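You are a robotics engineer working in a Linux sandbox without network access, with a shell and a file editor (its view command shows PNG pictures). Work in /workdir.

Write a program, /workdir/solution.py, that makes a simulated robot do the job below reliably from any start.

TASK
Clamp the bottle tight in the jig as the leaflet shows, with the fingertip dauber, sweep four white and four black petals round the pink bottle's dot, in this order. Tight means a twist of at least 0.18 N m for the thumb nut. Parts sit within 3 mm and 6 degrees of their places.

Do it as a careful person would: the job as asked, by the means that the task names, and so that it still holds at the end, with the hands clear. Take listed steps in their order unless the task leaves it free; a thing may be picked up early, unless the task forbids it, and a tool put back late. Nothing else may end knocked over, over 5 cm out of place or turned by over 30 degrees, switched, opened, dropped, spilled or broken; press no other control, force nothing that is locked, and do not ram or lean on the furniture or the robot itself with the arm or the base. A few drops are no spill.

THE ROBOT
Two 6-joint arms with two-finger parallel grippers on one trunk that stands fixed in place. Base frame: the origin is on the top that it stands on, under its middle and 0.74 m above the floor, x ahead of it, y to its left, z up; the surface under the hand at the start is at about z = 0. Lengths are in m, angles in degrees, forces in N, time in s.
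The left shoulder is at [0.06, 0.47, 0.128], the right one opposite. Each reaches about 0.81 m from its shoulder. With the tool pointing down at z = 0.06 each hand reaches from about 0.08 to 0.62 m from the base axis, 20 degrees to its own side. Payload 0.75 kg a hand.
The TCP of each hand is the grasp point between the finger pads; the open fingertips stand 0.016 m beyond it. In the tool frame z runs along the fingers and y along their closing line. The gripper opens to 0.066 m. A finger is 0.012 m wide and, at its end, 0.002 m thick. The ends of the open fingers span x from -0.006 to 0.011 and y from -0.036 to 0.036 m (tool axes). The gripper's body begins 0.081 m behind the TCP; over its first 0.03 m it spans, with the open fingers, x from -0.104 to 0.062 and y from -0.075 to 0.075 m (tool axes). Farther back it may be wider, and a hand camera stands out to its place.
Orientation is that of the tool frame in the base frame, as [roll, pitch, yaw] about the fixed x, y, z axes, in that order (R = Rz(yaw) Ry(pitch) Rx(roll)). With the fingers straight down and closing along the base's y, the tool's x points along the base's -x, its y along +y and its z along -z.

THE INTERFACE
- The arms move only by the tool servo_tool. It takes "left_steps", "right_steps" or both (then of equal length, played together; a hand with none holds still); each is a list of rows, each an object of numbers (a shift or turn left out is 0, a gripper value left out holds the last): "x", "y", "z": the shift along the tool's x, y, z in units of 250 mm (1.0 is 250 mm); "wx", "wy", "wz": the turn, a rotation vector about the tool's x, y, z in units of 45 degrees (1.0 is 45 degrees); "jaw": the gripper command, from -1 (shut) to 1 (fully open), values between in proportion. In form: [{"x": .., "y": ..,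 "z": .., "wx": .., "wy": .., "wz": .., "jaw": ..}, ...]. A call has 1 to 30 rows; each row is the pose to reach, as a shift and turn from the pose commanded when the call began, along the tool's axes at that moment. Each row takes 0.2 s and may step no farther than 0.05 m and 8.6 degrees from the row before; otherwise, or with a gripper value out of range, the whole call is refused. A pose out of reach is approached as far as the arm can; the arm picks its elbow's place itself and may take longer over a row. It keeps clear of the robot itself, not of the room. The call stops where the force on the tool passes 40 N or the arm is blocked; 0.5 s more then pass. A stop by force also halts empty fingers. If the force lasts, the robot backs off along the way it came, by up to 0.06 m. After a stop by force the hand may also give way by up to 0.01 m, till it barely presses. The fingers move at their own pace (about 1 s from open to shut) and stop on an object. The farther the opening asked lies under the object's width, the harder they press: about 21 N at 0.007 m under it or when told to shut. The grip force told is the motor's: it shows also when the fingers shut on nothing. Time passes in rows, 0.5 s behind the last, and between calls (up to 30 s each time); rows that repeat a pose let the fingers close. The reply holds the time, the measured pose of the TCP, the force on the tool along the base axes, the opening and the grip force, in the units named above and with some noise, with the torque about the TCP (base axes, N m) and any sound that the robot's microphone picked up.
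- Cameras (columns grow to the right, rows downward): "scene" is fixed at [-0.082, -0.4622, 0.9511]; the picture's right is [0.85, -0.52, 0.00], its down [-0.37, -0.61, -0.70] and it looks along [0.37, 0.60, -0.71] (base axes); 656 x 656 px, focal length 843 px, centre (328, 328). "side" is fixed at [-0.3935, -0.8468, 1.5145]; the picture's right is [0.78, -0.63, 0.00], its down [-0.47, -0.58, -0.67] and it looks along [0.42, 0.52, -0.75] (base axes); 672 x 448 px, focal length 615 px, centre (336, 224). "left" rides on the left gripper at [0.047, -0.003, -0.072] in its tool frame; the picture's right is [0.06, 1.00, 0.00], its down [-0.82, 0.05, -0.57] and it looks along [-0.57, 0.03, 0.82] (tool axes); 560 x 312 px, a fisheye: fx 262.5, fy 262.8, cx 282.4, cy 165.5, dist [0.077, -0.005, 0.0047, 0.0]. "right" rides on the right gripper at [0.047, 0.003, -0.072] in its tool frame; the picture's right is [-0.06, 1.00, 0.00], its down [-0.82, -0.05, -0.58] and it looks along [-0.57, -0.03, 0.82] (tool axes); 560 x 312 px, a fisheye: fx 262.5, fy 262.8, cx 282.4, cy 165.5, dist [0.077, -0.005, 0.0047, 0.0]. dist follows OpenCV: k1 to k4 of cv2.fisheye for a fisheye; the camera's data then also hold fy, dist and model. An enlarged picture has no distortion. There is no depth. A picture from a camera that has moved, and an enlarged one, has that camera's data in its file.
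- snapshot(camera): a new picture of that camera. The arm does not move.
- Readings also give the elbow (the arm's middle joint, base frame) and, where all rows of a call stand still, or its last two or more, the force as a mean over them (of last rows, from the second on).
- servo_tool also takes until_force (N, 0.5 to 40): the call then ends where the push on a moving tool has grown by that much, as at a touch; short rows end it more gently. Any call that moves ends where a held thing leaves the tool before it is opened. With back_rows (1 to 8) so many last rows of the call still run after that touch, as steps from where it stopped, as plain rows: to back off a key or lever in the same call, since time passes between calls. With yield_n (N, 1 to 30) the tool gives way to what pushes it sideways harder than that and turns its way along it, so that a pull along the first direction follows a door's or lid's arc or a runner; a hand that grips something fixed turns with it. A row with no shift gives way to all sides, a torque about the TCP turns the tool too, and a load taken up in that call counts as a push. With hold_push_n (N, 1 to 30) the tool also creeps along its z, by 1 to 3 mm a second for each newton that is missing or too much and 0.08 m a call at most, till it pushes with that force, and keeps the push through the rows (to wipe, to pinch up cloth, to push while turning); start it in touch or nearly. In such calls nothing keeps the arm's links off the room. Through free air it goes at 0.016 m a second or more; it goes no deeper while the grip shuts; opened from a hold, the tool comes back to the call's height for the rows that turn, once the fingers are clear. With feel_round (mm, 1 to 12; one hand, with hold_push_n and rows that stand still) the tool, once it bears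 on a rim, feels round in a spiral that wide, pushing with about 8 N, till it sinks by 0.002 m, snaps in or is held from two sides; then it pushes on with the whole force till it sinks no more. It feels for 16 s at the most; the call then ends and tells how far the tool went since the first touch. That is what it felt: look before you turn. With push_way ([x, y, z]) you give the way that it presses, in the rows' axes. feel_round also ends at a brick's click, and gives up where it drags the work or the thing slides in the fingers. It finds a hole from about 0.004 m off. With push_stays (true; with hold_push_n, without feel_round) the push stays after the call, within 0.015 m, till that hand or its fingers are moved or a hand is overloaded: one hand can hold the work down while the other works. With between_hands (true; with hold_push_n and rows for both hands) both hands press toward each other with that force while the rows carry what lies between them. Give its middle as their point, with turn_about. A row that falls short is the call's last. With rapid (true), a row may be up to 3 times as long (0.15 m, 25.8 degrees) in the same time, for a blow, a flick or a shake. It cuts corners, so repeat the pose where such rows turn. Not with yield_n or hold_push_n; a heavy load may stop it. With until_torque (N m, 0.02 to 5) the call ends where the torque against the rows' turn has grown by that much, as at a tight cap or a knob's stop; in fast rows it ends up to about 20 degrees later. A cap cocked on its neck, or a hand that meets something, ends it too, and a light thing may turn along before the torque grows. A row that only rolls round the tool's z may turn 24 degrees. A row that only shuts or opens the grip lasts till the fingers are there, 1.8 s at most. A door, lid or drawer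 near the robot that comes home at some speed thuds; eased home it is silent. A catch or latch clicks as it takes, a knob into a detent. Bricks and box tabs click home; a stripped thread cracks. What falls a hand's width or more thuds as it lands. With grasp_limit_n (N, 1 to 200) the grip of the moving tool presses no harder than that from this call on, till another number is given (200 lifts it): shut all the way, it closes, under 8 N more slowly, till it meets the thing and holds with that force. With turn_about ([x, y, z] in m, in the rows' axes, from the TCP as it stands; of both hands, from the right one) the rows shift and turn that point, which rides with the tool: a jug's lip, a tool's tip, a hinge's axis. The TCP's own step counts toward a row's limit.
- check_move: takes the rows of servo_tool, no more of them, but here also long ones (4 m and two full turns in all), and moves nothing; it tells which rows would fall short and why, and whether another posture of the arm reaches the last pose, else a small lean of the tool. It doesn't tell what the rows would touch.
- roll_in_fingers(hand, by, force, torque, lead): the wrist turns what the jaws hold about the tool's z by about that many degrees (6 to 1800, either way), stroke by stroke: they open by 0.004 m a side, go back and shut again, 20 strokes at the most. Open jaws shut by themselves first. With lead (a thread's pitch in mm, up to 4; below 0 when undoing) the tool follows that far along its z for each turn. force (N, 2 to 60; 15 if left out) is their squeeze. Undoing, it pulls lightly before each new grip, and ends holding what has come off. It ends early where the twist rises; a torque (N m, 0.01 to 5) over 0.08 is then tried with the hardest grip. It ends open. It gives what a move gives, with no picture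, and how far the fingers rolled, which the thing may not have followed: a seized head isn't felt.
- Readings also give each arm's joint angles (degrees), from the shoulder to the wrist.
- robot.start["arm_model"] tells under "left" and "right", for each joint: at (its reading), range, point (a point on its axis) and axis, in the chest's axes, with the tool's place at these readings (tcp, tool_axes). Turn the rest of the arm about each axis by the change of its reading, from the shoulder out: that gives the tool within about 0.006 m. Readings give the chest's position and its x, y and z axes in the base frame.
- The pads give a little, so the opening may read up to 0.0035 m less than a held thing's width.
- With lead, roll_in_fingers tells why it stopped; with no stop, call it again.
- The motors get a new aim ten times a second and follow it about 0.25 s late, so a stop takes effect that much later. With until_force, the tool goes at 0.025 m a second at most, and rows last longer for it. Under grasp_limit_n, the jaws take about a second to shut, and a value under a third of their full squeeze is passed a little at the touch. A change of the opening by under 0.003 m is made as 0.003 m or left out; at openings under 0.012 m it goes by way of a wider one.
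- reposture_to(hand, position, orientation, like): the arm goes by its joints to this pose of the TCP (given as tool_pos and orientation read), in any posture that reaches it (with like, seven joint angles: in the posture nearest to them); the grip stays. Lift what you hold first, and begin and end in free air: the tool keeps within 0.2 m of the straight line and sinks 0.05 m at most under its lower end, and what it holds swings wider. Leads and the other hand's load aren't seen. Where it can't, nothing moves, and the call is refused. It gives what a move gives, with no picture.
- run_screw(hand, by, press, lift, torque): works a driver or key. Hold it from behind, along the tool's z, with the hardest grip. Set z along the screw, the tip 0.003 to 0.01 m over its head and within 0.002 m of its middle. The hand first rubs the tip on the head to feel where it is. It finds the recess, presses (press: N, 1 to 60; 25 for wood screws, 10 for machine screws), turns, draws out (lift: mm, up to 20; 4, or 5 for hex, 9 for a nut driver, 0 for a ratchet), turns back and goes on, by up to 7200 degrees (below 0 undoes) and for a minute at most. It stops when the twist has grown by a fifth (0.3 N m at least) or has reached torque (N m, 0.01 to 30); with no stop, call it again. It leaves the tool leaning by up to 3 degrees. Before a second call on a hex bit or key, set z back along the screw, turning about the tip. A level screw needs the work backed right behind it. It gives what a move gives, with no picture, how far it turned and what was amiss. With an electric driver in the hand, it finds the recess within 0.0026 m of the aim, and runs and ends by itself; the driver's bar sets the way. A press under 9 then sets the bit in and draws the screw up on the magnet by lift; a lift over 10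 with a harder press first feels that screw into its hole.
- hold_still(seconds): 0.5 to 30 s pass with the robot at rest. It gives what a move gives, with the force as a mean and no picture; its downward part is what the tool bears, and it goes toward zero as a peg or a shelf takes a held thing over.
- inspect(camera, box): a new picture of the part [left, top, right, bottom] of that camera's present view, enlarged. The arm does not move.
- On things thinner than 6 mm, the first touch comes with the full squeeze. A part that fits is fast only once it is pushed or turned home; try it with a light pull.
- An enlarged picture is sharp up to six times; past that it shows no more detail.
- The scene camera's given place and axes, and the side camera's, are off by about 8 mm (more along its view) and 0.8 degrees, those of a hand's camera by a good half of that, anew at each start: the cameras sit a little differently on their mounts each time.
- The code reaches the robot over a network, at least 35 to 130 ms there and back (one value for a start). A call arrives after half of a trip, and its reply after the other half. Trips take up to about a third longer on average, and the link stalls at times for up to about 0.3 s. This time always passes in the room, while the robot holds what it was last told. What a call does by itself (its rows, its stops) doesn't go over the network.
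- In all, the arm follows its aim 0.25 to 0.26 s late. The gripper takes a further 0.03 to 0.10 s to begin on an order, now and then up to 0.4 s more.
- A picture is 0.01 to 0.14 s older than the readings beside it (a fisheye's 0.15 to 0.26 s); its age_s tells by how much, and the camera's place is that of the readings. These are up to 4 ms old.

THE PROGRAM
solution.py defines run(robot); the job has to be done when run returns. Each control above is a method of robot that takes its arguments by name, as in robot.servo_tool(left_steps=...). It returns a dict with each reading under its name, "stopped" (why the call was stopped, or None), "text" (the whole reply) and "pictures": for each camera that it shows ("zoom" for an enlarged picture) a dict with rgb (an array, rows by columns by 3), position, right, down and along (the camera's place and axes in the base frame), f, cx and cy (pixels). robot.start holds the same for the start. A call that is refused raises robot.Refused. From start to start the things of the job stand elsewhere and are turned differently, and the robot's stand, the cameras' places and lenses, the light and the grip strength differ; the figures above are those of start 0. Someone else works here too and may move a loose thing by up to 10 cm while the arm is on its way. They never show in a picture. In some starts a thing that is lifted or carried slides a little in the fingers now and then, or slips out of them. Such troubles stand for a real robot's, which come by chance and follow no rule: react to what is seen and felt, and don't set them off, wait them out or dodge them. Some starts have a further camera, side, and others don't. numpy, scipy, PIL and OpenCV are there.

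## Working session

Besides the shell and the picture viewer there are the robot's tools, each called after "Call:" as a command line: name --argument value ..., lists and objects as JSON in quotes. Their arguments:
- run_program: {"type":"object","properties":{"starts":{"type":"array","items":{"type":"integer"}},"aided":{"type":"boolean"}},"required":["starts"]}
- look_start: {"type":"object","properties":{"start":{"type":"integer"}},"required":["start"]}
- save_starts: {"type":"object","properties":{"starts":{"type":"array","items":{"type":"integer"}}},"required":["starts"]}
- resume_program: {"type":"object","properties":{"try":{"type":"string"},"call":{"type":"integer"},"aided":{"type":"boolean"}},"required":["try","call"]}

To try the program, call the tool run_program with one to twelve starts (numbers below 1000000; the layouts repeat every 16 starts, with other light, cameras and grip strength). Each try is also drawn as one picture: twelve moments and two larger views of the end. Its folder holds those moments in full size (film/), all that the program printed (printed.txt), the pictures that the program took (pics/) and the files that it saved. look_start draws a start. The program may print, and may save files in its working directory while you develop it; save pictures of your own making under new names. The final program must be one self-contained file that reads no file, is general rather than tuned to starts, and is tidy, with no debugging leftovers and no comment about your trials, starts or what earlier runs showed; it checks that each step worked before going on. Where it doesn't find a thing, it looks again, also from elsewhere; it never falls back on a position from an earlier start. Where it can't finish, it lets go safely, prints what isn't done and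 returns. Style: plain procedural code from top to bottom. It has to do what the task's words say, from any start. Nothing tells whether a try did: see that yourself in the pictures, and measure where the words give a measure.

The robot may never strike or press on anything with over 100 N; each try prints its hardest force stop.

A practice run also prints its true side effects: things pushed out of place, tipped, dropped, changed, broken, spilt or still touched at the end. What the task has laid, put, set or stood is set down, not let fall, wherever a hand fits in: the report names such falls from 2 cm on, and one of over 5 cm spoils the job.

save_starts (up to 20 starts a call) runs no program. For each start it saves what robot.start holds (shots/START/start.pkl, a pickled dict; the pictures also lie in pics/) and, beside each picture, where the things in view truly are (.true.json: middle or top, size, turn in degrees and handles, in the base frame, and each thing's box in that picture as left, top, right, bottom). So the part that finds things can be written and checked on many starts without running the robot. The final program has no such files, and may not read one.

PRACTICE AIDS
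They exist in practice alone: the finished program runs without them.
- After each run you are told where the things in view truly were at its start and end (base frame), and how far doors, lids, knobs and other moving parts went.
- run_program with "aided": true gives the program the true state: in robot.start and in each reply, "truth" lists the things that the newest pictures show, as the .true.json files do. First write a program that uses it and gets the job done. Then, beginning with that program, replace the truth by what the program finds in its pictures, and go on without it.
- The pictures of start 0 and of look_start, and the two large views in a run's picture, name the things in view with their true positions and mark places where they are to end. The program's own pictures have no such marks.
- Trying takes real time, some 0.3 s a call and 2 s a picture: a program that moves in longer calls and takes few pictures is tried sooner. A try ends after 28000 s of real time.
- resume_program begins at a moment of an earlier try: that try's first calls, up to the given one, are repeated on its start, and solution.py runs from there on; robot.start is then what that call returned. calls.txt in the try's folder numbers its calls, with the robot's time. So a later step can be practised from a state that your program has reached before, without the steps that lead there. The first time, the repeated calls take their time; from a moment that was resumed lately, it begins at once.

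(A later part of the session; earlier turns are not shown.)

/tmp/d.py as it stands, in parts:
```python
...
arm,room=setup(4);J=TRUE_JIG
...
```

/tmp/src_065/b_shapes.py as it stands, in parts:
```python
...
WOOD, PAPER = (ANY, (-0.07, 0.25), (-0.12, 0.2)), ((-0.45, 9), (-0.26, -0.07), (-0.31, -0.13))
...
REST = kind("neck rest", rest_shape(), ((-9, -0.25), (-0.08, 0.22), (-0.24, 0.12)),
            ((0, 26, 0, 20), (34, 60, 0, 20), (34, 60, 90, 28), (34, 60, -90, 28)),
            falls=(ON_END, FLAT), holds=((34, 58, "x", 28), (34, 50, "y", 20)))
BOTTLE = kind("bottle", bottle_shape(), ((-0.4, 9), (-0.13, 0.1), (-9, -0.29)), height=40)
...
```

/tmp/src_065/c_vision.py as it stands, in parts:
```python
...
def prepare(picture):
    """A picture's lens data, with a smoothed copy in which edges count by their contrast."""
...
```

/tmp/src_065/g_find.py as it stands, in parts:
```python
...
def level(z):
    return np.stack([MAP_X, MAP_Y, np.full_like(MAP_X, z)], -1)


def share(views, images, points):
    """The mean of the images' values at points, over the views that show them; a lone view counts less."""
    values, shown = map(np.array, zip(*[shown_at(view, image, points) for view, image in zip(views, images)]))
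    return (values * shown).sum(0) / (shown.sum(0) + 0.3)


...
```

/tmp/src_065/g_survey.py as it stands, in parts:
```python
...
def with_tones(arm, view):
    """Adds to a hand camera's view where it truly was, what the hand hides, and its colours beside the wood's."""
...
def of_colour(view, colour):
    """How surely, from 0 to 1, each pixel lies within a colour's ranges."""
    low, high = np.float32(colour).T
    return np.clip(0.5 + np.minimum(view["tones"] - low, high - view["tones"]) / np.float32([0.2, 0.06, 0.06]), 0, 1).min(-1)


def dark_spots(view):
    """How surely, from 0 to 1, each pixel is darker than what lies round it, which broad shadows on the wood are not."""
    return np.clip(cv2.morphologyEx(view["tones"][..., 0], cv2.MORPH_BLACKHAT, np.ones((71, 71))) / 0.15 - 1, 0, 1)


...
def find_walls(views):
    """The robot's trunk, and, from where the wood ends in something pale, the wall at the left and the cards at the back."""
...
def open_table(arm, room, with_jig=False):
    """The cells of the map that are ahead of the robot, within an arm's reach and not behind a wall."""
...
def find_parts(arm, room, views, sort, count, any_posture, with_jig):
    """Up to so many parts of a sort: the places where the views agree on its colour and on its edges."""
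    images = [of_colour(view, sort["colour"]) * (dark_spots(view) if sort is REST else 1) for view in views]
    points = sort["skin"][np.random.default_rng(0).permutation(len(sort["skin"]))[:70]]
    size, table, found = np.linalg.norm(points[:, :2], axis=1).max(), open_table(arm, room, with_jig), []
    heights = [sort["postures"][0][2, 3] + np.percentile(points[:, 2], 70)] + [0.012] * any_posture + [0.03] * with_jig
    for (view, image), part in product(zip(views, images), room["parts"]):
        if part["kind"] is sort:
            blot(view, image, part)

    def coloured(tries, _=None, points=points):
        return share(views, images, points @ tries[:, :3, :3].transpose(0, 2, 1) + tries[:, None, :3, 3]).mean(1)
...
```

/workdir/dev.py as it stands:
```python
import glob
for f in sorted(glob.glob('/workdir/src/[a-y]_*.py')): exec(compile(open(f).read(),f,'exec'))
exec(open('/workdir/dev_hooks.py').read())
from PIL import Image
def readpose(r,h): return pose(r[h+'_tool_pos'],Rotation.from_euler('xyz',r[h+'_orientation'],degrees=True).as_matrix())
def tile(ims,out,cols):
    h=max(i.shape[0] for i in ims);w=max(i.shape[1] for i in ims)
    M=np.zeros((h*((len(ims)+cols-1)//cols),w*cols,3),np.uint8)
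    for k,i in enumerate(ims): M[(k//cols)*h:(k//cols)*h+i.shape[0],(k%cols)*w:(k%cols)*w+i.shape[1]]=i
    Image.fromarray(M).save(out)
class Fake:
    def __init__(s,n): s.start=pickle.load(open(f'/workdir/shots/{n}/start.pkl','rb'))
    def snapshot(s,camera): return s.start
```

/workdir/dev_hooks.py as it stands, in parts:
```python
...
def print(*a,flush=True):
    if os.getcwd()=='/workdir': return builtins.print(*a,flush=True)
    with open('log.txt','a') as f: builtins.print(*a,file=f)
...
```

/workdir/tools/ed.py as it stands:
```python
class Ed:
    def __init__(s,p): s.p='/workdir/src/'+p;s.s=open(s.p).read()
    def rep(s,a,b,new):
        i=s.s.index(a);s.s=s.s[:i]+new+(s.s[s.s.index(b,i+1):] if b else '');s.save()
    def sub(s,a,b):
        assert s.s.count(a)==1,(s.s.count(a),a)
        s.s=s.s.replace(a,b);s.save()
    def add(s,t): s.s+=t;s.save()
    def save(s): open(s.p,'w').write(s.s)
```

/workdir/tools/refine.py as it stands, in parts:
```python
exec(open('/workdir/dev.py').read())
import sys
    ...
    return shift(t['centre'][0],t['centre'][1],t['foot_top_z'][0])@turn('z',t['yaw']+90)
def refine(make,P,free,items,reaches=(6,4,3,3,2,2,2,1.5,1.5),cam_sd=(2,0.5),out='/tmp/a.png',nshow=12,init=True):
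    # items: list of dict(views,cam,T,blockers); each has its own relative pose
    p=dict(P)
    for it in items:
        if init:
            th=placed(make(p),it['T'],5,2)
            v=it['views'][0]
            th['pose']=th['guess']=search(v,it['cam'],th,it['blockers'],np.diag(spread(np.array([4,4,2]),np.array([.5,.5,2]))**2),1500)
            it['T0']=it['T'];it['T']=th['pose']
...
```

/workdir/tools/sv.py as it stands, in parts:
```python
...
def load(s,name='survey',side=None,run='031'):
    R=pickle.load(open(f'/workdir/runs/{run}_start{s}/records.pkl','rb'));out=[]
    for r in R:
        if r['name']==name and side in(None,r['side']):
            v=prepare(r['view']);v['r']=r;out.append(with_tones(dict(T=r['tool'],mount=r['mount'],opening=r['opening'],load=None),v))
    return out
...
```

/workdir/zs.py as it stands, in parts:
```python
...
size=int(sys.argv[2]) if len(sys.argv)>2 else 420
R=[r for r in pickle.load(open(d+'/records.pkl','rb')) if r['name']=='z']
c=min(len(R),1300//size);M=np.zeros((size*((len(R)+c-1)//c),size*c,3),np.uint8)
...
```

```bash
cd /workdir; sed -n 84,215p src/b_shapes.py; cat > /tmp/t30.py <<'E'
import sys
exec(open('/workdir/dev.py').read())
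R=[r for r in pickle.load(open(sys.argv[1]+'/records.pkl','rb')) if r['name']=='survey' and r['side']=='left'][:10]
def remake(r):
    v=prepare(r['view']);arm={'side':r['side'],'mount':r['mount'],'opening':r['opening'],'angles':r['angles'],'errors':r['errors'],'load':None}
    cam=r['view']['camera']
    global hand_pose
    hp=hand_pose;hand_pose=lambda a:r['tool']
    v=with_tones(arm,v);hand_pose=hp
    return v
V=[remake(r) for r in R]
ims=[]
for v in V[3:9]:
    ims+=[v['rgb'],np.repeat((of_colour(v,BOTTLE['colour'])*255).astype(np.uint8)[...,None],3,2)]
tile(ims,'/tmp/a.png',4)
E
python3 /tmp/t30.py runs/065_start54
```

```text
RACK_FLOOR = 4.0                     # the height at which parts stand in their rack
# A tint is a set of weights for the logarithms of red, green and blue, and the least sum that counts.
TEAL, RED = ((-1, 0.5, 0.5), 0.08), ((1, -1, 0), 0.42)
YELLOW, PINK = ((0.3, 0.7, -1), 0.58), ((0.3, -1, 0.7), 0.0)
STUDS = ((36, 90), (-36, 90))
SLOTS = ((-105, 81), (-15, 81), (-154, 51), (154, 51))
BOTTLE_PROFILE = ((-145, 22), (-142, 28), (-137, 31.3), (-130, 33.4), (-120, 35.1), (-100, 35.8), (-15, 35.8),
                  (-5, 35.4), (5, 33.6), (15, 30.1), (25, 26.3), (35, 23.3), (45, 21.5), (70, 19.3), (100, 16.4),
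                  (117, 13.8), (145, 13.3))


def jig_shape():
    edges = [rectangle(0, 110, 350, PLATE, 4), rectangle(0, 110, 350, 0, 8)]
    edges += [rectangle(y, length, 13, PLATE) for y, length in SLOTS] + [ring(x, y, STUD_TOP, 3, 12) for x, y in STUDS]
    studs = [turned((x, y, 0), (0, 0, 1), ((PLATE, 4), (STUD_TOP - 1, 4))) for x, y in STUDS]
    return shape(edges, [block((-55, 55), (-175, 175), (0, PLATE))] + studs,
                 [lathe((x, y, 0), (0, 0, 1), ((PLATE + 4, 4), (STUD_TOP - 2, 4))) for x, y in STUDS])


def saddle_shape():
    profile = [(-40, 0), (40, 0), (40, 45.5), (30, 45.5), (0, 15.5), (-30, 45.5), (-40, 45.5)]
    halves = [slab([(-side, 0), (40 * side, 0), (40 * side, 45.5), (30 * side, 45.5), (-side, 14.5)], 12)
              for side in (1, -1)]
    return shape(plate_edges(profile, 11.8), halves, tint=TEAL)


def stop_shape():
    arc = [(14 + 11 * np.cos(a), 67 + 11 * np.sin(a)) for a in np.linspace(0, np.pi / 2, 4)]
    profile = [(-25, 0), (25, 0)] + arc + [(-x, z) for x, z in arc[::-1]]
    corners = [lathe((x, 0, 67), (0, 1, 0), ((-5.5, 11), (5.5, 11)), 0.7) for x in (14, -14)]
    return shape(plate_edges(profile, 11.8, smooth=range(2, 10)), [slab(profile, 12)], corners, RED)


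def rest_shape():
    profile = [(-48, 0), (48, 0), (48, 74), (20, 74), (20, 35.7), (-20, 35.7), (-20, 74), (-48, 74)]
    posts = [block((20 * side, 48 * side), (-10, 10), (0, 74)) for side in (1, -1)]
    return shape(plate_edges(profile, 19.8) + [ring(x, 0, 74, 4.8, 16) for x, _ in STUDS],
                 posts + [block((-22, 22), (-10, 10), (0, 35.7))])


def bar_shape():
    profile = [(-48, 0), (48, 0), (48, 14), (-48, 14)]
    return shape(plate_edges(profile, 19.8) + [ring(x, 0, 14, 4.8, 16) for x, _ in STUDS], [slab(profile, 20)],
                 tint=YELLOW)


def nut_shape():
    """A black disc on a brass boss."""
    disc, boss = ((5.5, 13.7), (16, 13.7), (17, 13.3)), ((0, 7.2), (5.5, 7.2))
    rings = ((17, 13.3, 36), (17, 4.2, 16), (5.5, 13.7, 36), (0, 7.2, 20), (0, 4.2, 16))
    return shape([ring(0, 0, *each) for each in rings], [turned((0, 0, 0), (0, 0, 1), profile) for profile in (disc, boss)],
                 [lathe((0, 0, 0), (0, 0, 1), profile[:2], 1.0) for profile in (disc, boss)])


def bottle_shape():
    """The bottle lies with its middle at the origin and its neck toward -x."""
    pieces = [turned((0, 0, 0), (-1, 0, 0), BOTTLE_PROFILE[a:b], -0.8) for a, b in ((0, 10), (9, 12), (11, 17))]
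    ends = [ring(0, 0, -s, r, 24)[:, [2, 0, 1, 5, 3, 4]] for s, r in ((-145, 22), (144, 12))]
    return shape(ends, pieces, [lathe((0, 0, 0), (-1, 0, 0), BOTTLE_PROFILE[:-1])], PINK)


def rack_shape():
    slots = ((-75, 83), (-25, 53), (25, 83), (75, 53))
    return shape([rectangle(0, 100, 200, 14, 3)] + [rectangle(y, length, 15, 14) for y, length in slots],
                 [block((-50, 50), (-100, 100), (0, 14))])


def dauber_shape():
    """The dauber stands on its tip."""
    foam = [(6 - 6 * np.cos(a), 6 * np.sin(a)) for a in np.linspace(0.05, np.pi / 2, 8)] + [(12, 6)]
    profiles = (foam, ((12, 8), (89, 8), (92, 6)))
    return shape([ring(0, 0, 12, 8, 36)], [turned((0, 0, 0), (0, 0, 1), profile, -0.25) for profile in profiles],
                 [lathe((0, 0, 0), (0, 0, 1), profile, 1.0) for profile in profiles])


def handle_shape():
    """What shows of the dauber above its block."""
    profile = ((32, 8), (89, 8), (92, 6))
    return shape([ring(0, 0, 92, 6.5)], [turned((0, 0, 0), (0, 0, 1), profile)], [lathe((0, 0, 0), (0, 0, 1), profile)])


def holder_shape():
    uprights = [stroke((x, y, 0), (x, y, 34)) for x in (22.5, -22.5) for y in (22.5, -22.5)]
    return shape([rectangle(0, 45, 45, 34), rectangle(0, 45, 45, 0), ring(0, 0, 34, 9.1)] + uprights,
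                 [block((-22.5, 22.5), (-22.5, 22.5), (0, 34))])


def kind(name, shape_of_part, colour, grips=(), height=0.0, falls=(), holds=()):
    """A sort of part.

    colour gives the ranges of its lightness, redness and yellowness, as logarithms and beside the table's wood.
    A grip is a place (x, z) on the part for the fingertips, the turn of their closing line from the
    part's y, and the width that they close on. height is that of the part's origin over the table.
    falls are the turns in which it may come to rest when it drops, the nearest to upright first, and holds are
    the grips for standing it up again: a place (x, z), the part's axis along the closing line, and the width.
    """
    points = skin(shape_of_part["solids"], 8)
    middle = pose(-(points.min(0) + points.max(0)) / 2)
    postures = [shift(z=-carry(fall @ middle, points)[:, 2].min()) @ fall @ middle for fall in falls]
    return {"name": name, "shape": shape_of_part, "skin": points, "colour": colour, "grips": grips, "holds": holds,
            "postures": [shift(z=height * MM)] + postures}


def has_fallen(part):
    return lean_of(part["pose"]) < 160


ON_END, FLAT = turn("y", -90), turn("x", 90)
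ANY = (-9, 9)
WOOD, PAPER = (ANY, (-0.07, 0.25), (-0.12, 0.2)), ((-0.45, 9), (-0.26, -0.07), (-0.31, -0.13))
WHITE, BLACK = ((0.15, 9), (-0.3, -0.07), (-0.4, -0.15)), ((-9, -0.8), (-0.3, -0.08), (-0.4, -0.17))
SADDLE = kind("saddle", saddle_shape(), (ANY, (-9, -0.3), (-9, -0.13)), ((24, 25, 0, 12), (32, 33, 0, 12), (-24, 25, 0, 12)),
              falls=(ON_END, FLAT), holds=((35, 23, "z", 46), (24, 22, "y", 12)))
STOP = kind("end stop", stop_shape(), (ANY, (0.32, 9), ANY), ((4, 42, 0, 12), (4, 60, 0, 12)),
            falls=(ON_END, FLAT), holds=((0, 48, "x", 50), (0, 48, "y", 12)))
REST = kind("neck rest", rest_shape(), ((-9, -0.25), (-0.08, 0.22), (-0.24, 0.12)),
            ((0, 26, 0, 20), (34, 60, 0, 20), (34, 60, 90, 28), (34, 60, -90, 28)),
            falls=(ON_END, FLAT), holds=((34, 58, "x", 28), (34, 50, "y", 20)))
BOTTLE = kind("bottle", bottle_shape(), ((-0.4, 9), (-0.13, 0.1), (-9, -0.29)), height=40)
BAR = kind("clamp bar", bar_shape(), (ANY, (-0.2, 0.2), (0.22, 9)), [(x, z, 0, 20) for x in (10, -10) for z in (5, 8)],
           falls=(ON_END, FLAT), holds=((20, 7, "z", 14), (20, 7, "y", 20)))
NUT = kind("thumb nut", nut_shape(), ((-9, -0.2), (-0.27, -0.07), (-0.4, -0.14)), ((1, 6, 0, 28),),
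           falls=[turn("y", -tilt) for tilt in (47, 90)], holds=((0, 10.5, "y", 28),))
HANDLE = kind("dauber", handle_shape(), (ANY, (-9, -0.22), (-0.08, 9)), height=4)
DAUBER = kind("dauber", dauber_shape(), HANDLE["colour"], height=4)
HOLDER = kind("dauber's block", holder_shape(), WOOD)
```

View /tmp/a.png

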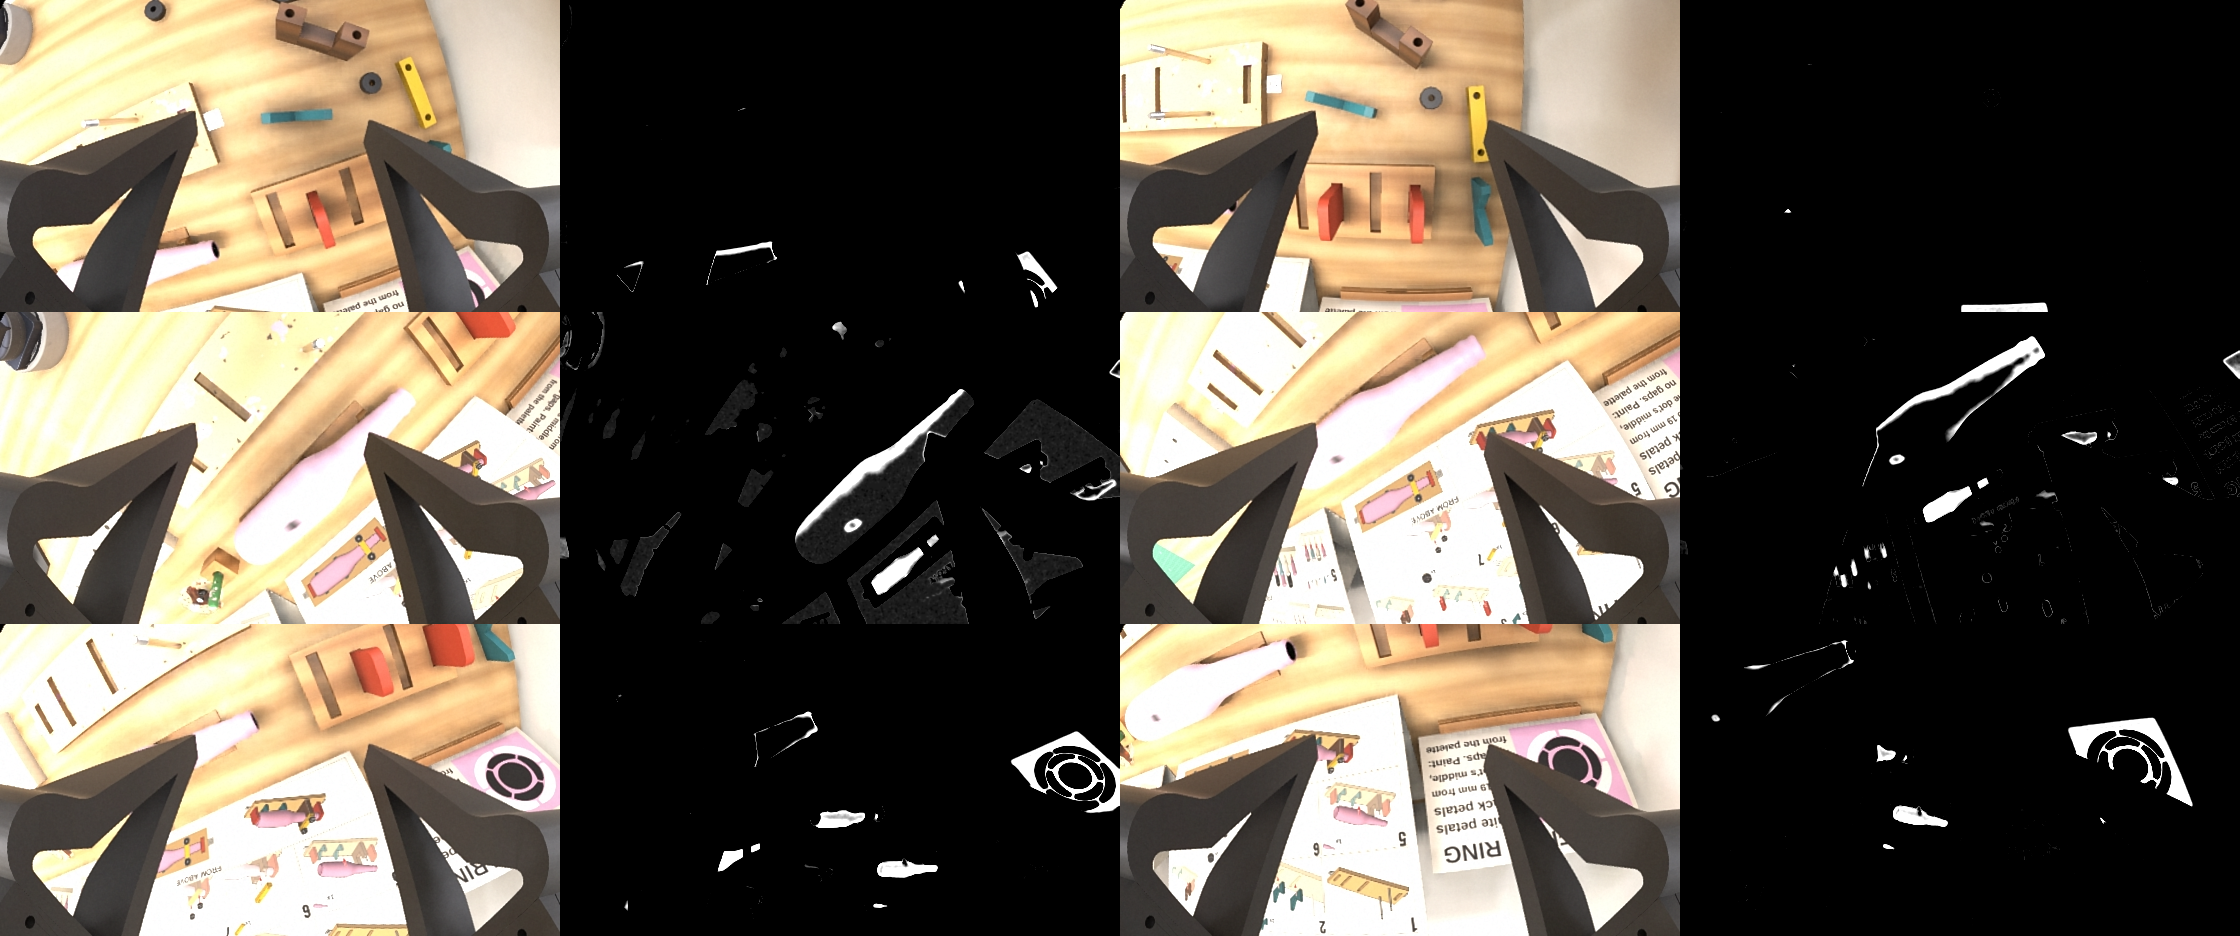

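Call:
save_starts --starts '[54,100,101,102,103,104,105,106,107,108,109,110,111,112,113,114,115,116,117,118]'

```text
shots/54: start.pkl, pics/000_scene.true.json, pics/000_right.true.json, pics/000_left.true.json, pics/000_side.true.json
shots/100: start.pkl, pics/000_scene.true.json, pics/000_right.true.json, pics/000_left.true.json, pics/000_side.true.json
shots/101: start.pkl, pics/000_scene.true.json, pics/000_right.true.json, pics/000_left.true.json, pics/000_side.true.json
shots/102: start.pkl, pics/000_scene.true.json, pics/000_right.true.json, pics/000_left.true.json, pics/000_side.true.json
shots/103: start.pkl, pics/000_scene.true.json, pics/000_right.true.json, pics/000_left.true.json, pics/000_side.true.json
shots/104: start.pkl, pics/000_scene.true.json, pics/000_right.true.json, pics/000_left.true.json, pics/000_side.true.json
shots/105: start.pkl, pics/000_scene.true.json, pics/000_right.true.json, pics/000_left.true.json, pics/000_side.true.json
shots/106: start.pkl, pics/000_scene.true.json, pics/000_right.true.json, pics/000_left.true.json, pics/000_side.true.json
shots/107: start.pkl, pics/000_scene.true.json, pics/000_right.true.json, pics/000_left.true.json, pics/000_side.true.json
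shots/108: start.pkl, pics/000_scene.true.json, pics/000_right.true.json, pics/000_left.true.json, pics/000_side.true.json
shots/109: start.pkl, pics/000_scene.true.json, pics/000_right.true.json, pics/000_left.true.json, pics/000_side.true.json
shots/110: start.pkl, pics/000_scene.true.json, pics/000_right.true.json, pics/000_left.true.json, pics/000_side.true.json
shots/111: start.pkl, pics/000_scene.true.json, pics/000_right.true.json, pics/000_left.true.json, pics/000_side.true.json
shots/112: start.pkl, pics/000_scene.true.json, pics/000_right.true.json, pics/000_left.true.json, pics/000_side.true.json
shots/113: start.pkl, pics/000_scene.true.json, pics/000_right.true.json, pics/000_left.true.json, pics/000_side.true.json
shots/114: start.pkl, pics/000_scene.true.json, pics/000_right.true.json, pics/000_left.true.json, pics/000_side.true.json
shots/115: start.pkl, pics/000_scene.true.json, pics/000_right.true.json, pics/000_left.true.json, pics/000_side.true.json
shots/116: start.pkl, pics/000_scene.true.json, pics/000_right.true.json, pics/000_left.true.json, pics/000_side.true.json
shots/117: start.pkl, pics/000_scene.true.json, pics/000_right.true.json, pics/000_left.true.json, pics/000_side.true.json
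shots/118: start.pkl, pics/000_scene.true.json, pics/000_right.true.json, pics/000_left.true.json, pics/000_side.true.json
```

Call:
save_starts --starts '[119,120,121,122,123,124,125,126,127,128,129,130,131,132,133,134,135,136,137,138]'

```text
shots/119: start.pkl, pics/000_scene.true.json, pics/000_right.true.json, pics/000_left.true.json, pics/000_side.true.json
shots/120: start.pkl, pics/000_scene.true.json, pics/000_right.true.json, pics/000_left.true.json, pics/000_side.true.json
shots/121: start.pkl, pics/000_scene.true.json, pics/000_right.true.json, pics/000_left.true.json, pics/000_side.true.json
shots/122: start.pkl, pics/000_scene.true.json, pics/000_right.true.json, pics/000_left.true.json, pics/000_side.true.json
shots/123: start.pkl, pics/000_scene.true.json, pics/000_right.true.json, pics/000_left.true.json, pics/000_side.true.json
shots/124: start.pkl, pics/000_scene.true.json, pics/000_right.true.json, pics/000_left.true.json, pics/000_side.true.json
shots/125: start.pkl, pics/000_scene.true.json, pics/000_right.true.json, pics/000_left.true.json, pics/000_side.true.json
shots/126: start.pkl, pics/000_scene.true.json, pics/000_right.true.json, pics/000_left.true.json, pics/000_side.true.json
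shots/127: start.pkl, pics/000_scene.true.json, pics/000_right.true.json, pics/000_left.true.json, pics/000_side.true.json
shots/128: start.pkl, pics/000_scene.true.json, pics/000_right.true.json, pics/000_left.true.json, pics/000_side.true.json
shots/129: start.pkl, pics/000_scene.true.json, pics/000_right.true.json, pics/000_left.true.json, pics/000_side.true.json
shots/130: start.pkl, pics/000_scene.true.json, pics/000_right.true.json, pics/000_left.true.json, pics/000_side.true.json
shots/131: start.pkl, pics/000_scene.true.json, pics/000_right.true.json, pics/000_left.true.json, pics/000_side.true.json
shots/132: start.pkl, pics/000_scene.true.json, pics/000_right.true.json, pics/000_left.true.json, pics/000_side.true.json
shots/133: start.pkl, pics/000_scene.true.json, pics/000_right.true.json, pics/000_left.true.json, pics/000_side.true.json
shots/134: start.pkl, pics/000_scene.true.json, pics/000_right.true.json, pics/000_left.true.json, pics/000_side.true.json
shots/135: start.pkl, pics/000_scene.true.json, pics/000_right.true.json, pics/000_left.true.json, pics/000_side.true.json
shots/136: start.pkl, pics/000_scene.true.json, pics/000_right.true.json, pics/000_left.true.json, pics/000_side.true.json
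shots/137: start.pkl, pics/000_scene.true.json, pics/000_right.true.json, pics/000_left.true.json, pics/000_side.true.json
shots/138: start.pkl, pics/000_scene.true.json, pics/000_right.true.json, pics/000_left.true.json, pics/000_side.true.json
```

Call:
save_starts --starts '[139,140,141,142,143,144,145,146,147,148,149,150,151,152,153,154,155,156,157,158]'

```text
shots/139: start.pkl, pics/000_scene.true.json, pics/000_right.true.json, pics/000_left.true.json, pics/000_side.true.json
shots/140: start.pkl, pics/000_scene.true.json, pics/000_right.true.json, pics/000_left.true.json, pics/000_side.true.json
shots/141: start.pkl, pics/000_scene.true.json, pics/000_right.true.json, pics/000_left.true.json, pics/000_side.true.json
shots/142: start.pkl, pics/000_scene.true.json, pics/000_right.true.json, pics/000_left.true.json, pics/000_side.true.json
shots/143: start.pkl, pics/000_scene.true.json, pics/000_right.true.json, pics/000_left.true.json, pics/000_side.true.json
shots/144: start.pkl, pics/000_scene.true.json, pics/000_right.true.json, pics/000_left.true.json, pics/000_side.true.json
shots/145: start.pkl, pics/000_scene.true.json, pics/000_right.true.json, pics/000_left.true.json, pics/000_side.true.json
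shots/146: start.pkl, pics/000_scene.true.json, pics/000_right.true.json, pics/000_left.true.json, pics/000_side.true.json
shots/147: start.pkl, pics/000_scene.true.json, pics/000_right.true.json, pics/000_left.true.json, pics/000_side.true.json
shots/148: start.pkl, pics/000_scene.true.json, pics/000_right.true.json, pics/000_left.true.json, pics/000_side.true.json
shots/149: start.pkl, pics/000_scene.true.json, pics/000_right.true.json, pics/000_left.true.json, pics/000_side.true.json
shots/150: start.pkl, pics/000_scene.true.json, pics/000_right.true.json, pics/000_left.true.json, pics/000_side.true.json
shots/151: start.pkl, pics/000_scene.true.json, pics/000_right.true.json, pics/000_left.true.json, pics/000_side.true.json
shots/152: start.pkl, pics/000_scene.true.json, pics/000_right.true.json, pics/000_left.true.json, pics/000_side.true.json
shots/153: start.pkl, pics/000_scene.true.json, pics/000_right.true.json, pics/000_left.true.json, pics/000_side.true.json
shots/154: start.pkl, pics/000_scene.true.json, pics/000_right.true.json, pics/000_left.true.json, pics/000_side.true.json
shots/155: start.pkl, pics/000_scene.true.json, pics/000_right.true.json, pics/000_left.true.json, pics/000_side.true.json
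shots/156: start.pkl, pics/000_scene.true.json, pics/000_right.true.json, pics/000_left.true.json, pics/000_side.true.json
shots/157: start.pkl, pics/000_scene.true.json, pics/000_right.true.json, pics/000_left.true.json, pics/000_side.true.json
shots/158: start.pkl, pics/000_scene.true.json, pics/000_right.true.json, pics/000_left.true.json, pics/000_side.true.json
```

Call:
save_starts --starts '[159,160,161,162,163,164,165,166,167,168,169,170,171,172,173,174,175,176,177,178]'

```text
shots/159: start.pkl, pics/000_scene.true.json, pics/000_right.true.json, pics/000_left.true.json, pics/000_side.true.json
shots/160: start.pkl, pics/000_scene.true.json, pics/000_right.true.json, pics/000_left.true.json, pics/000_side.true.json
shots/161: start.pkl, pics/000_scene.true.json, pics/000_right.true.json, pics/000_left.true.json, pics/000_side.true.json
shots/162: start.pkl, pics/000_scene.true.json, pics/000_right.true.json, pics/000_left.true.json, pics/000_side.true.json
shots/163: start.pkl, pics/000_scene.true.json, pics/000_right.true.json, pics/000_left.true.json, pics/000_side.true.json
shots/164: start.pkl, pics/000_scene.true.json, pics/000_right.true.json, pics/000_left.true.json, pics/000_side.true.json
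shots/165: start.pkl, pics/000_scene.true.json, pics/000_right.true.json, pics/000_left.true.json, pics/000_side.true.json
shots/166: start.pkl, pics/000_scene.true.json, pics/000_right.true.json, pics/000_left.true.json, pics/000_side.true.json
shots/167: start.pkl, pics/000_scene.true.json, pics/000_right.true.json, pics/000_left.true.json, pics/000_side.true.json
shots/168: start.pkl, pics/000_scene.true.json, pics/000_right.true.json, pics/000_left.true.json, pics/000_side.true.json
shots/169: start.pkl, pics/000_scene.true.json, pics/000_right.true.json, pics/000_left.true.json, pics/000_side.true.json
shots/170: start.pkl, pics/000_scene.true.json, pics/000_right.true.json, pics/000_left.true.json, pics/000_side.true.json
shots/171: start.pkl, pics/000_scene.true.json, pics/000_right.true.json, pics/000_left.true.json, pics/000_side.true.json
shots/172: start.pkl, pics/000_scene.true.json, pics/000_right.true.json, pics/000_left.true.json, pics/000_side.true.json
shots/173: start.pkl, pics/000_scene.true.json, pics/000_right.true.json, pics/000_left.true.json, pics/000_side.true.json
shots/174: start.pkl, pics/000_scene.true.json, pics/000_right.true.json, pics/000_left.true.json, pics/000_side.true.json
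shots/175: start.pkl, pics/000_scene.true.json, pics/000_right.true.json, pics/000_left.true.json, pics/000_side.true.json
shots/176: start.pkl, pics/000_scene.true.json, pics/000_right.true.json, pics/000_left.true.json, pics/000_side.true.json
shots/177: start.pkl, pics/000_scene.true.json, pics/000_right.true.json, pics/000_left.true.json, pics/000_side.true.json
shots/178: start.pkl, pics/000_scene.true.json, pics/000_right.true.json, pics/000_left.true.json, pics/000_side.true.json
```

Call:
save_starts --starts '[179,180,181,182,183,184,185,186,187,188,189,190,191,192,193,194,195,196,197,198]'

```text
shots/179: start.pkl, pics/000_scene.true.json, pics/000_right.true.json, pics/000_left.true.json, pics/000_side.true.json
shots/180: start.pkl, pics/000_scene.true.json, pics/000_right.true.json, pics/000_left.true.json, pics/000_side.true.json
shots/181: start.pkl, pics/000_scene.true.json, pics/000_right.true.json, pics/000_left.true.json, pics/000_side.true.json
shots/182: start.pkl, pics/000_scene.true.json, pics/000_right.true.json, pics/000_left.true.json, pics/000_side.true.json
shots/183: start.pkl, pics/000_scene.true.json, pics/000_right.true.json, pics/000_left.true.json, pics/000_side.true.json
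shots/184: start.pkl, pics/000_scene.true.json, pics/000_right.true.json, pics/000_left.true.json, pics/000_side.true.json
shots/185: start.pkl, pics/000_scene.true.json, pics/000_right.true.json, pics/000_left.true.json, pics/000_side.true.json
shots/186: start.pkl, pics/000_scene.true.json, pics/000_right.true.json, pics/000_left.true.json, pics/000_side.true.json
shots/187: start.pkl, pics/000_scene.true.json, pics/000_right.true.json, pics/000_left.true.json, pics/000_side.true.json
shots/188: start.pkl, pics/000_scene.true.json, pics/000_right.true.json, pics/000_left.true.json, pics/000_side.true.json
shots/189: start.pkl, pics/000_scene.true.json, pics/000_right.true.json, pics/000_left.true.json, pics/000_side.true.json
shots/190: start.pkl, pics/000_scene.true.json, pics/000_right.true.json, pics/000_left.true.json, pics/000_side.true.json
shots/191: start.pkl, pics/000_scene.true.json, pics/000_right.true.json, pics/000_left.true.json, pics/000_side.true.json
shots/192: start.pkl, pics/000_scene.true.json, pics/000_right.true.json, pics/000_left.true.json, pics/000_side.true.json
shots/193: start.pkl, pics/000_scene.true.json, pics/000_right.true.json, pics/000_left.true.json, pics/000_side.true.json
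shots/194: start.pkl, pics/000_scene.true.json, pics/000_right.true.json, pics/000_left.true.json, pics/000_side.true.json
shots/195: start.pkl, pics/000_scene.true.json, pics/000_right.true.json, pics/000_left.true.json, pics/000_side.true.json
shots/196: start.pkl, pics/000_scene.true.json, pics/000_right.true.json, pics/000_left.true.json, pics/000_side.true.json
shots/197: start.pkl, pics/000_scene.true.json, pics/000_right.true.json, pics/000_left.true.json, pics/000_side.true.json
shots/198: start.pkl, pics/000_scene.true.json, pics/000_right.true.json, pics/000_left.true.json, pics/000_side.true.json
```

```bash
cd /workdir; cat > /tmp/t31.py <<'E'
import pickle,numpy as np,glob,os
from PIL import Image
rows=[]
for d in glob.glob('/workdir/shots/*/start.pkl'):
    n=int(d.split('/')[-2]);s=pickle.load(open(d,'rb'));r=[n]
    for c in('left','right','scene'):
        im=s['pictures'][c]['rgb'].astype(float)
        warm=(im[...,0]>im[...,2]+25)&(im[...,0]>80)
        r+=[im.mean(),*np.median(im[warm],0),(im.min(-1)>245).mean()*100]
    rows.append(r)
A=np.array(rows);np.save('/tmp/expo.npy',A)
np.set_printoptions(precision=0,suppress=True,linewidth=200)
for k,c in((1,'left'),(6,'right'),(11,'scene')):
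    print(c,'pct of mean',np.percentile(A[:,k],[0,5,25,50,75,95,100]))
    o=np.argsort(A[:,k+2]);print(A[o[:6]][:,[0,*range(k,k+5)]]);print(A[o[-10:]][:,[0,*range(k,k+5)]])
print(A[A[:,0]==54], len(A))
E
python3 /tmp/t31.py
```

```text
left pct of mean [ 73.  85.  95. 103. 111. 124. 162.]
[[176.  75. 112.  88.  61.   0.]
 [  1.  73. 125.  95.  65.   0.]
 [107.  88. 123.  98.  70.   0.]
 [108.  85. 126.  98.  68.   0.]
 [142.  86. 127.  99.  70.   0.]
 [114.  85. 125. 100.  73.   0.]]
[[198. 119. 175. 146. 115.   0.]
 [130. 120. 175. 147. 109.   0.]
 [164. 119. 179. 150. 120.   0.]
 [118. 118. 185. 152. 122.   0.]
 [172. 122. 182. 153. 124.   0.]
 [148. 124. 182. 154. 111.   0.]
 [161. 131. 192. 160. 121.   1.]
 [  0. 136. 199. 163. 122.   1.]
 [  4. 134. 194. 167. 125.   1.]
 [ 54. 162. 231. 194. 153.  10.]]
right pct of mean [ 96. 102. 113. 119. 126. 136. 147.]
[[106.  99. 150. 124.  89.   0.]
 [104. 102. 154. 127.  95.   0.]
 [180.  96. 159. 128.  92.   0.]
 [  7. 102. 155. 130.  95.   0.]
 [  8. 104. 159. 131.  99.   0.]
 [165. 101. 162. 131.  93.   0.]]
[[127. 137. 208. 173. 129.   0.]
 [109. 136. 201. 175. 126.   3.]
 [160. 132. 219. 175. 130.   0.]
 [190. 144. 215. 179. 132.   3.]
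 [197. 133. 215. 179. 136.   0.]
 [123. 135. 223. 180. 128.   0.]
 [ 54. 140. 215. 182. 135.   0.]
 [ 14. 135. 218. 182. 133.   0.]
 [164. 145. 220. 188. 138.   4.]
 [159. 147. 225. 189. 138.   0.]]
scene pct of mean [ 73. 110. 117. 123. 128. 139. 148.]
[[107.  73. 107.  85.  59.   0.]
 [126. 109. 146. 116.  83.   0.]
 [142. 111. 147. 118.  85.   0.]
 [112. 112. 141. 118.  85.   0.]
 [  5. 105. 152. 119.  87.   0.]
 [113. 110. 146. 120.  87.   0.]]
[[130. 144. 190. 156. 124.   0.]
 [127. 136. 185. 156. 111.   0.]
 [123. 135. 187. 156. 122.   0.]
 [128. 141. 181. 157. 120.   0.]
 [197. 141. 188. 157. 115.   0.]
 [158. 126. 190. 158. 114.   0.]
 [  4. 144. 192. 158. 118.   0.]
 [179. 136. 190. 159. 120.   0.]
 [140. 148. 196. 161. 120.   1.]
 [116. 139. 207. 173. 130.   0.]]
[[ 54. 162. 231. 194. 153.  10. 140. 215. 182. 135.   0. 119. 171. 140. 105.   0.]] 116
```

```bash
cd /workdir; python3 - <<'E'
import sys; sys.path.insert(0,'tools')
from ed import Ed
e=Ed('g_survey.py')
e.sub('''def dark_spots(view):
    """How surely, from 0 to 1, each pixel is darker than what lies round it, which broad shadows on the wood are not."""
    return np.clip(cv2.morphologyEx(view["tones"][..., 0], cv2.MORPH_BLACKHAT, np.ones((71, 71))) / 0.15 - 1, 0, 1)
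''','''def of_sort(view, sort):
    """How surely, from 0 to 1, each pixel has the looks of a sort of part.

    The neck rest, unlike broad shadows on the wood, is darker than what lies round it. The bottle may be burnt out to white.
    """
    image = of_colour(view, sort["colour"])
    if sort is REST:
        return image * np.clip(cv2.morphologyEx(view["tones"][..., 0], cv2.MORPH_BLACKHAT, np.ones((71, 71))) / 0.15 - 1, 0, 1)
    return np.maximum(image, np.float32(0.7) * (view["rgb"][..., 2] > 245)) if sort is BOTTLE else image
''')
e.sub('''    images = [of_colour(view, sort["colour"]) * (dark_spots(view) if sort is REST else 1) for view in views]
''','''    images = [of_sort(view, sort) for view in views]
''')
E
grep -n dark_spots src/*.py
cat > /tmp/t32.py <<'E'
import sys
exec(open('/workdir/dev.py').read())
def remake(r):
    v=prepare(r['view']);arm={'side':r['side'],'mount':r['mount'],'opening':r['opening'],'angles':r['angles'],'errors':r['errors'],'load':None}
    global hand_pose
    hp=hand_pose;hand_pose=lambda a:r['tool']
    v=with_tones(arm,v);hand_pose=hp
    return v
for d in sys.argv[1:]:
    R=[r for r in pickle.load(open(d+'/records.pkl','rb')) if r['name']=='survey' and r['side']=='left'][:10]
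    V=[remake(r) for r in R];st=pickle.load(open(d+'/state_06.pkl','rb'));room=st['room'];arm=st['left']
    print(d);f=find_parts(arm,room,V,BOTTLE,1,False,False)
E
python3 /tmp/t32.py runs/065_start*
```

```text
runs/065_start44Traceback (most recent call last):
  File "/tmp/t32.py", line 12, in <module>
    print(d);f=find_parts(arm,room,V,BOTTLE,1,False,False)
               ~~~~~~~~~~^^^^^^^^^^^^^^^^^^^^^^^^^^^^^^^^^
  File "/workdir/src/g_survey.py", line 186, in find_parts
    debug("   ", sort["name"], where(room, part["pose"]), "peak %.2f score %.2f" % (evidence[cell], score))
                               ^^^^^
NameError: name 'where' is not defined. Did you mean: 'share'?
```

```bash
cd /workdir; sed -i "2a exec(open('/workdir/tools/common.py').read())" /tmp/t32.py; python3 /tmp/t32.py runs/065_start*; for s in runs/065_start*; do grep -m1 "^    bottle" $s/log.txt; done
```

```text
runs/065_start44
    bottle [155.23  -8.68  40.    -0.     0.   -90.15] peak 0.88 score 1.02
runs/065_start45
    bottle [154.88  -7.85  40.    -0.    -0.   -90.1 ] peak 0.88 score 1.00
runs/065_start46
    bottle [155.31  -8.7   40.    -0.     0.   -90.13] peak 0.88 score 1.01
runs/065_start49
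    bottle [155.76  -9.44  40.    -0.    -0.   -90.24] peak 0.88 score 1.03
runs/065_start52
    bottle [155.19  -8.64  40.    -0.     0.   -90.19] peak 0.88 score 1.02
runs/065_start53
    bottle [155.58  -8.46  40.    -0.    -0.   -90.16] peak 0.88 score 1.00
runs/065_start54
    bottle [391.2   69.05  40.    -0.    -0.     0.67] peak 0.73 score 0.41
    bottle [ 424.44  529.38   40.     -0.     -0.   -135.48] peak 0.71 score 0.35
    bottle [ 426.84  531.7    40.     -0.     -0.   -137.64] peak 0.68 score 0.35
    bottle [ 428.62  529.03   40.     -0.     -0.   -136.62] peak 0.68 score 0.34
    bottle [397.96 160.03  40.    -0.     0.   162.32] peak 0.66 score 0.38
    bottle [398.57 160.89  40.    -0.     0.   160.12] peak 0.61 score 0.39
    bottle [155.19  -8.76  40.    -0.    -0.   -90.17] peak 0.59 score 0.86
runs/065_start55
    bottle [155.03  -8.35  40.     0.    -0.   -90.12] peak 0.88 score 0.99
runs/065_start56
    bottle [155.26  -8.42  40.    -0.     0.   -90.13] peak 0.88 score 1.02
runs/065_start57
    bottle [155.57  -8.44  40.     0.    -0.   -90.19] peak 0.88 score 1.02
runs/065_start58
    bottle [155.57  -8.75  40.    -0.    -0.   -90.23] peak 0.85 score 1.09
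runs/065_start59
    bottle [155.15  -8.74  40.    -0.    -0.   -90.07] peak 0.88 score 1.02
    bottle [155.23  -8.68  40.    -0.     0.   -90.15] peak 0.88 score 1.02
    bottle [154.89  -8.03  40.    -0.    -0.   -90.09] peak 0.88 score 1.00
    bottle [155.31  -8.7   40.    -0.     0.   -90.13] peak 0.88 score 1.01
    bottle [155.76  -9.44  40.    -0.    -0.   -90.24] peak 0.88 score 1.03
    bottle [155.19  -8.64  40.    -0.     0.   -90.19] peak 0.88 score 1.02
    bottle [155.58  -8.46  40.    -0.    -0.   -90.16] peak 0.88 score 1.00
    bottle [ 451.08  428.5    40.     -0.     -0.   -164.46] peak 0.83 score 0.25
    bottle [155.03  -8.35  40.     0.    -0.   -90.12] peak 0.88 score 0.99
    bottle [155.26  -8.42  40.    -0.     0.   -90.13] peak 0.88 score 1.02
    bottle [155.58  -8.24  40.     0.    -0.   -90.19] peak 0.88 score 1.02
    bottle [155.57  -8.75  40.    -0.    -0.   -90.23] peak 0.85 score 1.08
    bottle [155.15  -8.74  40.    -0.    -0.   -90.07] peak 0.88 score 1.02
```

```bash
cd /workdir; cat > /tmp/t33.py <<'E'
exec(open('/tmp/t32.py').read().split('for d in')[0])
ims=[]
for d in sys.argv[1:]:
    RR=pickle.load(open(d+'/records.pkl','rb'))
    R=[r for r in RR if r['name']=='survey' and r['side']=='left'][:10];R2=[r for r in RR if r['name']=='survey' and r['side']=='right'][:5]
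    V=[remake(r) for r in R];V2=[remake(r) for r in R2];st=pickle.load(open(d+'/state_06.pkl','rb'));room=st['room'];arm=st['left']
    room['walls']=find_walls(V+V2)
    table=open_table(arm,room)
    g=lambda a:np.repeat((np.clip(a,0,1)*255).astype(np.uint8)[::-1,:,None],3,2)
    top=np.stack([share(V+V2,[v['rgb'][...,c].astype(np.float32) for v in V+V2],level(0)) for c in range(3)],-1).clip(0,255).astype(np.uint8)
    top[~table]//=2
    ims+=[top[::-1],g(share(V+V2,[of_colour(v,PAPER) for v in V+V2],level(0))),g(share(V+V2,[of_colour(v,WOOD) for v in V+V2],level(0))),g(share(V,[of_sort(v,BOTTLE) for v in V],level(0.055)))]
tile(ims,'/tmp/a.png',4)
E
python3 /tmp/t33.py runs/065_start54 runs/065_start52
```

```text
(no output)
```

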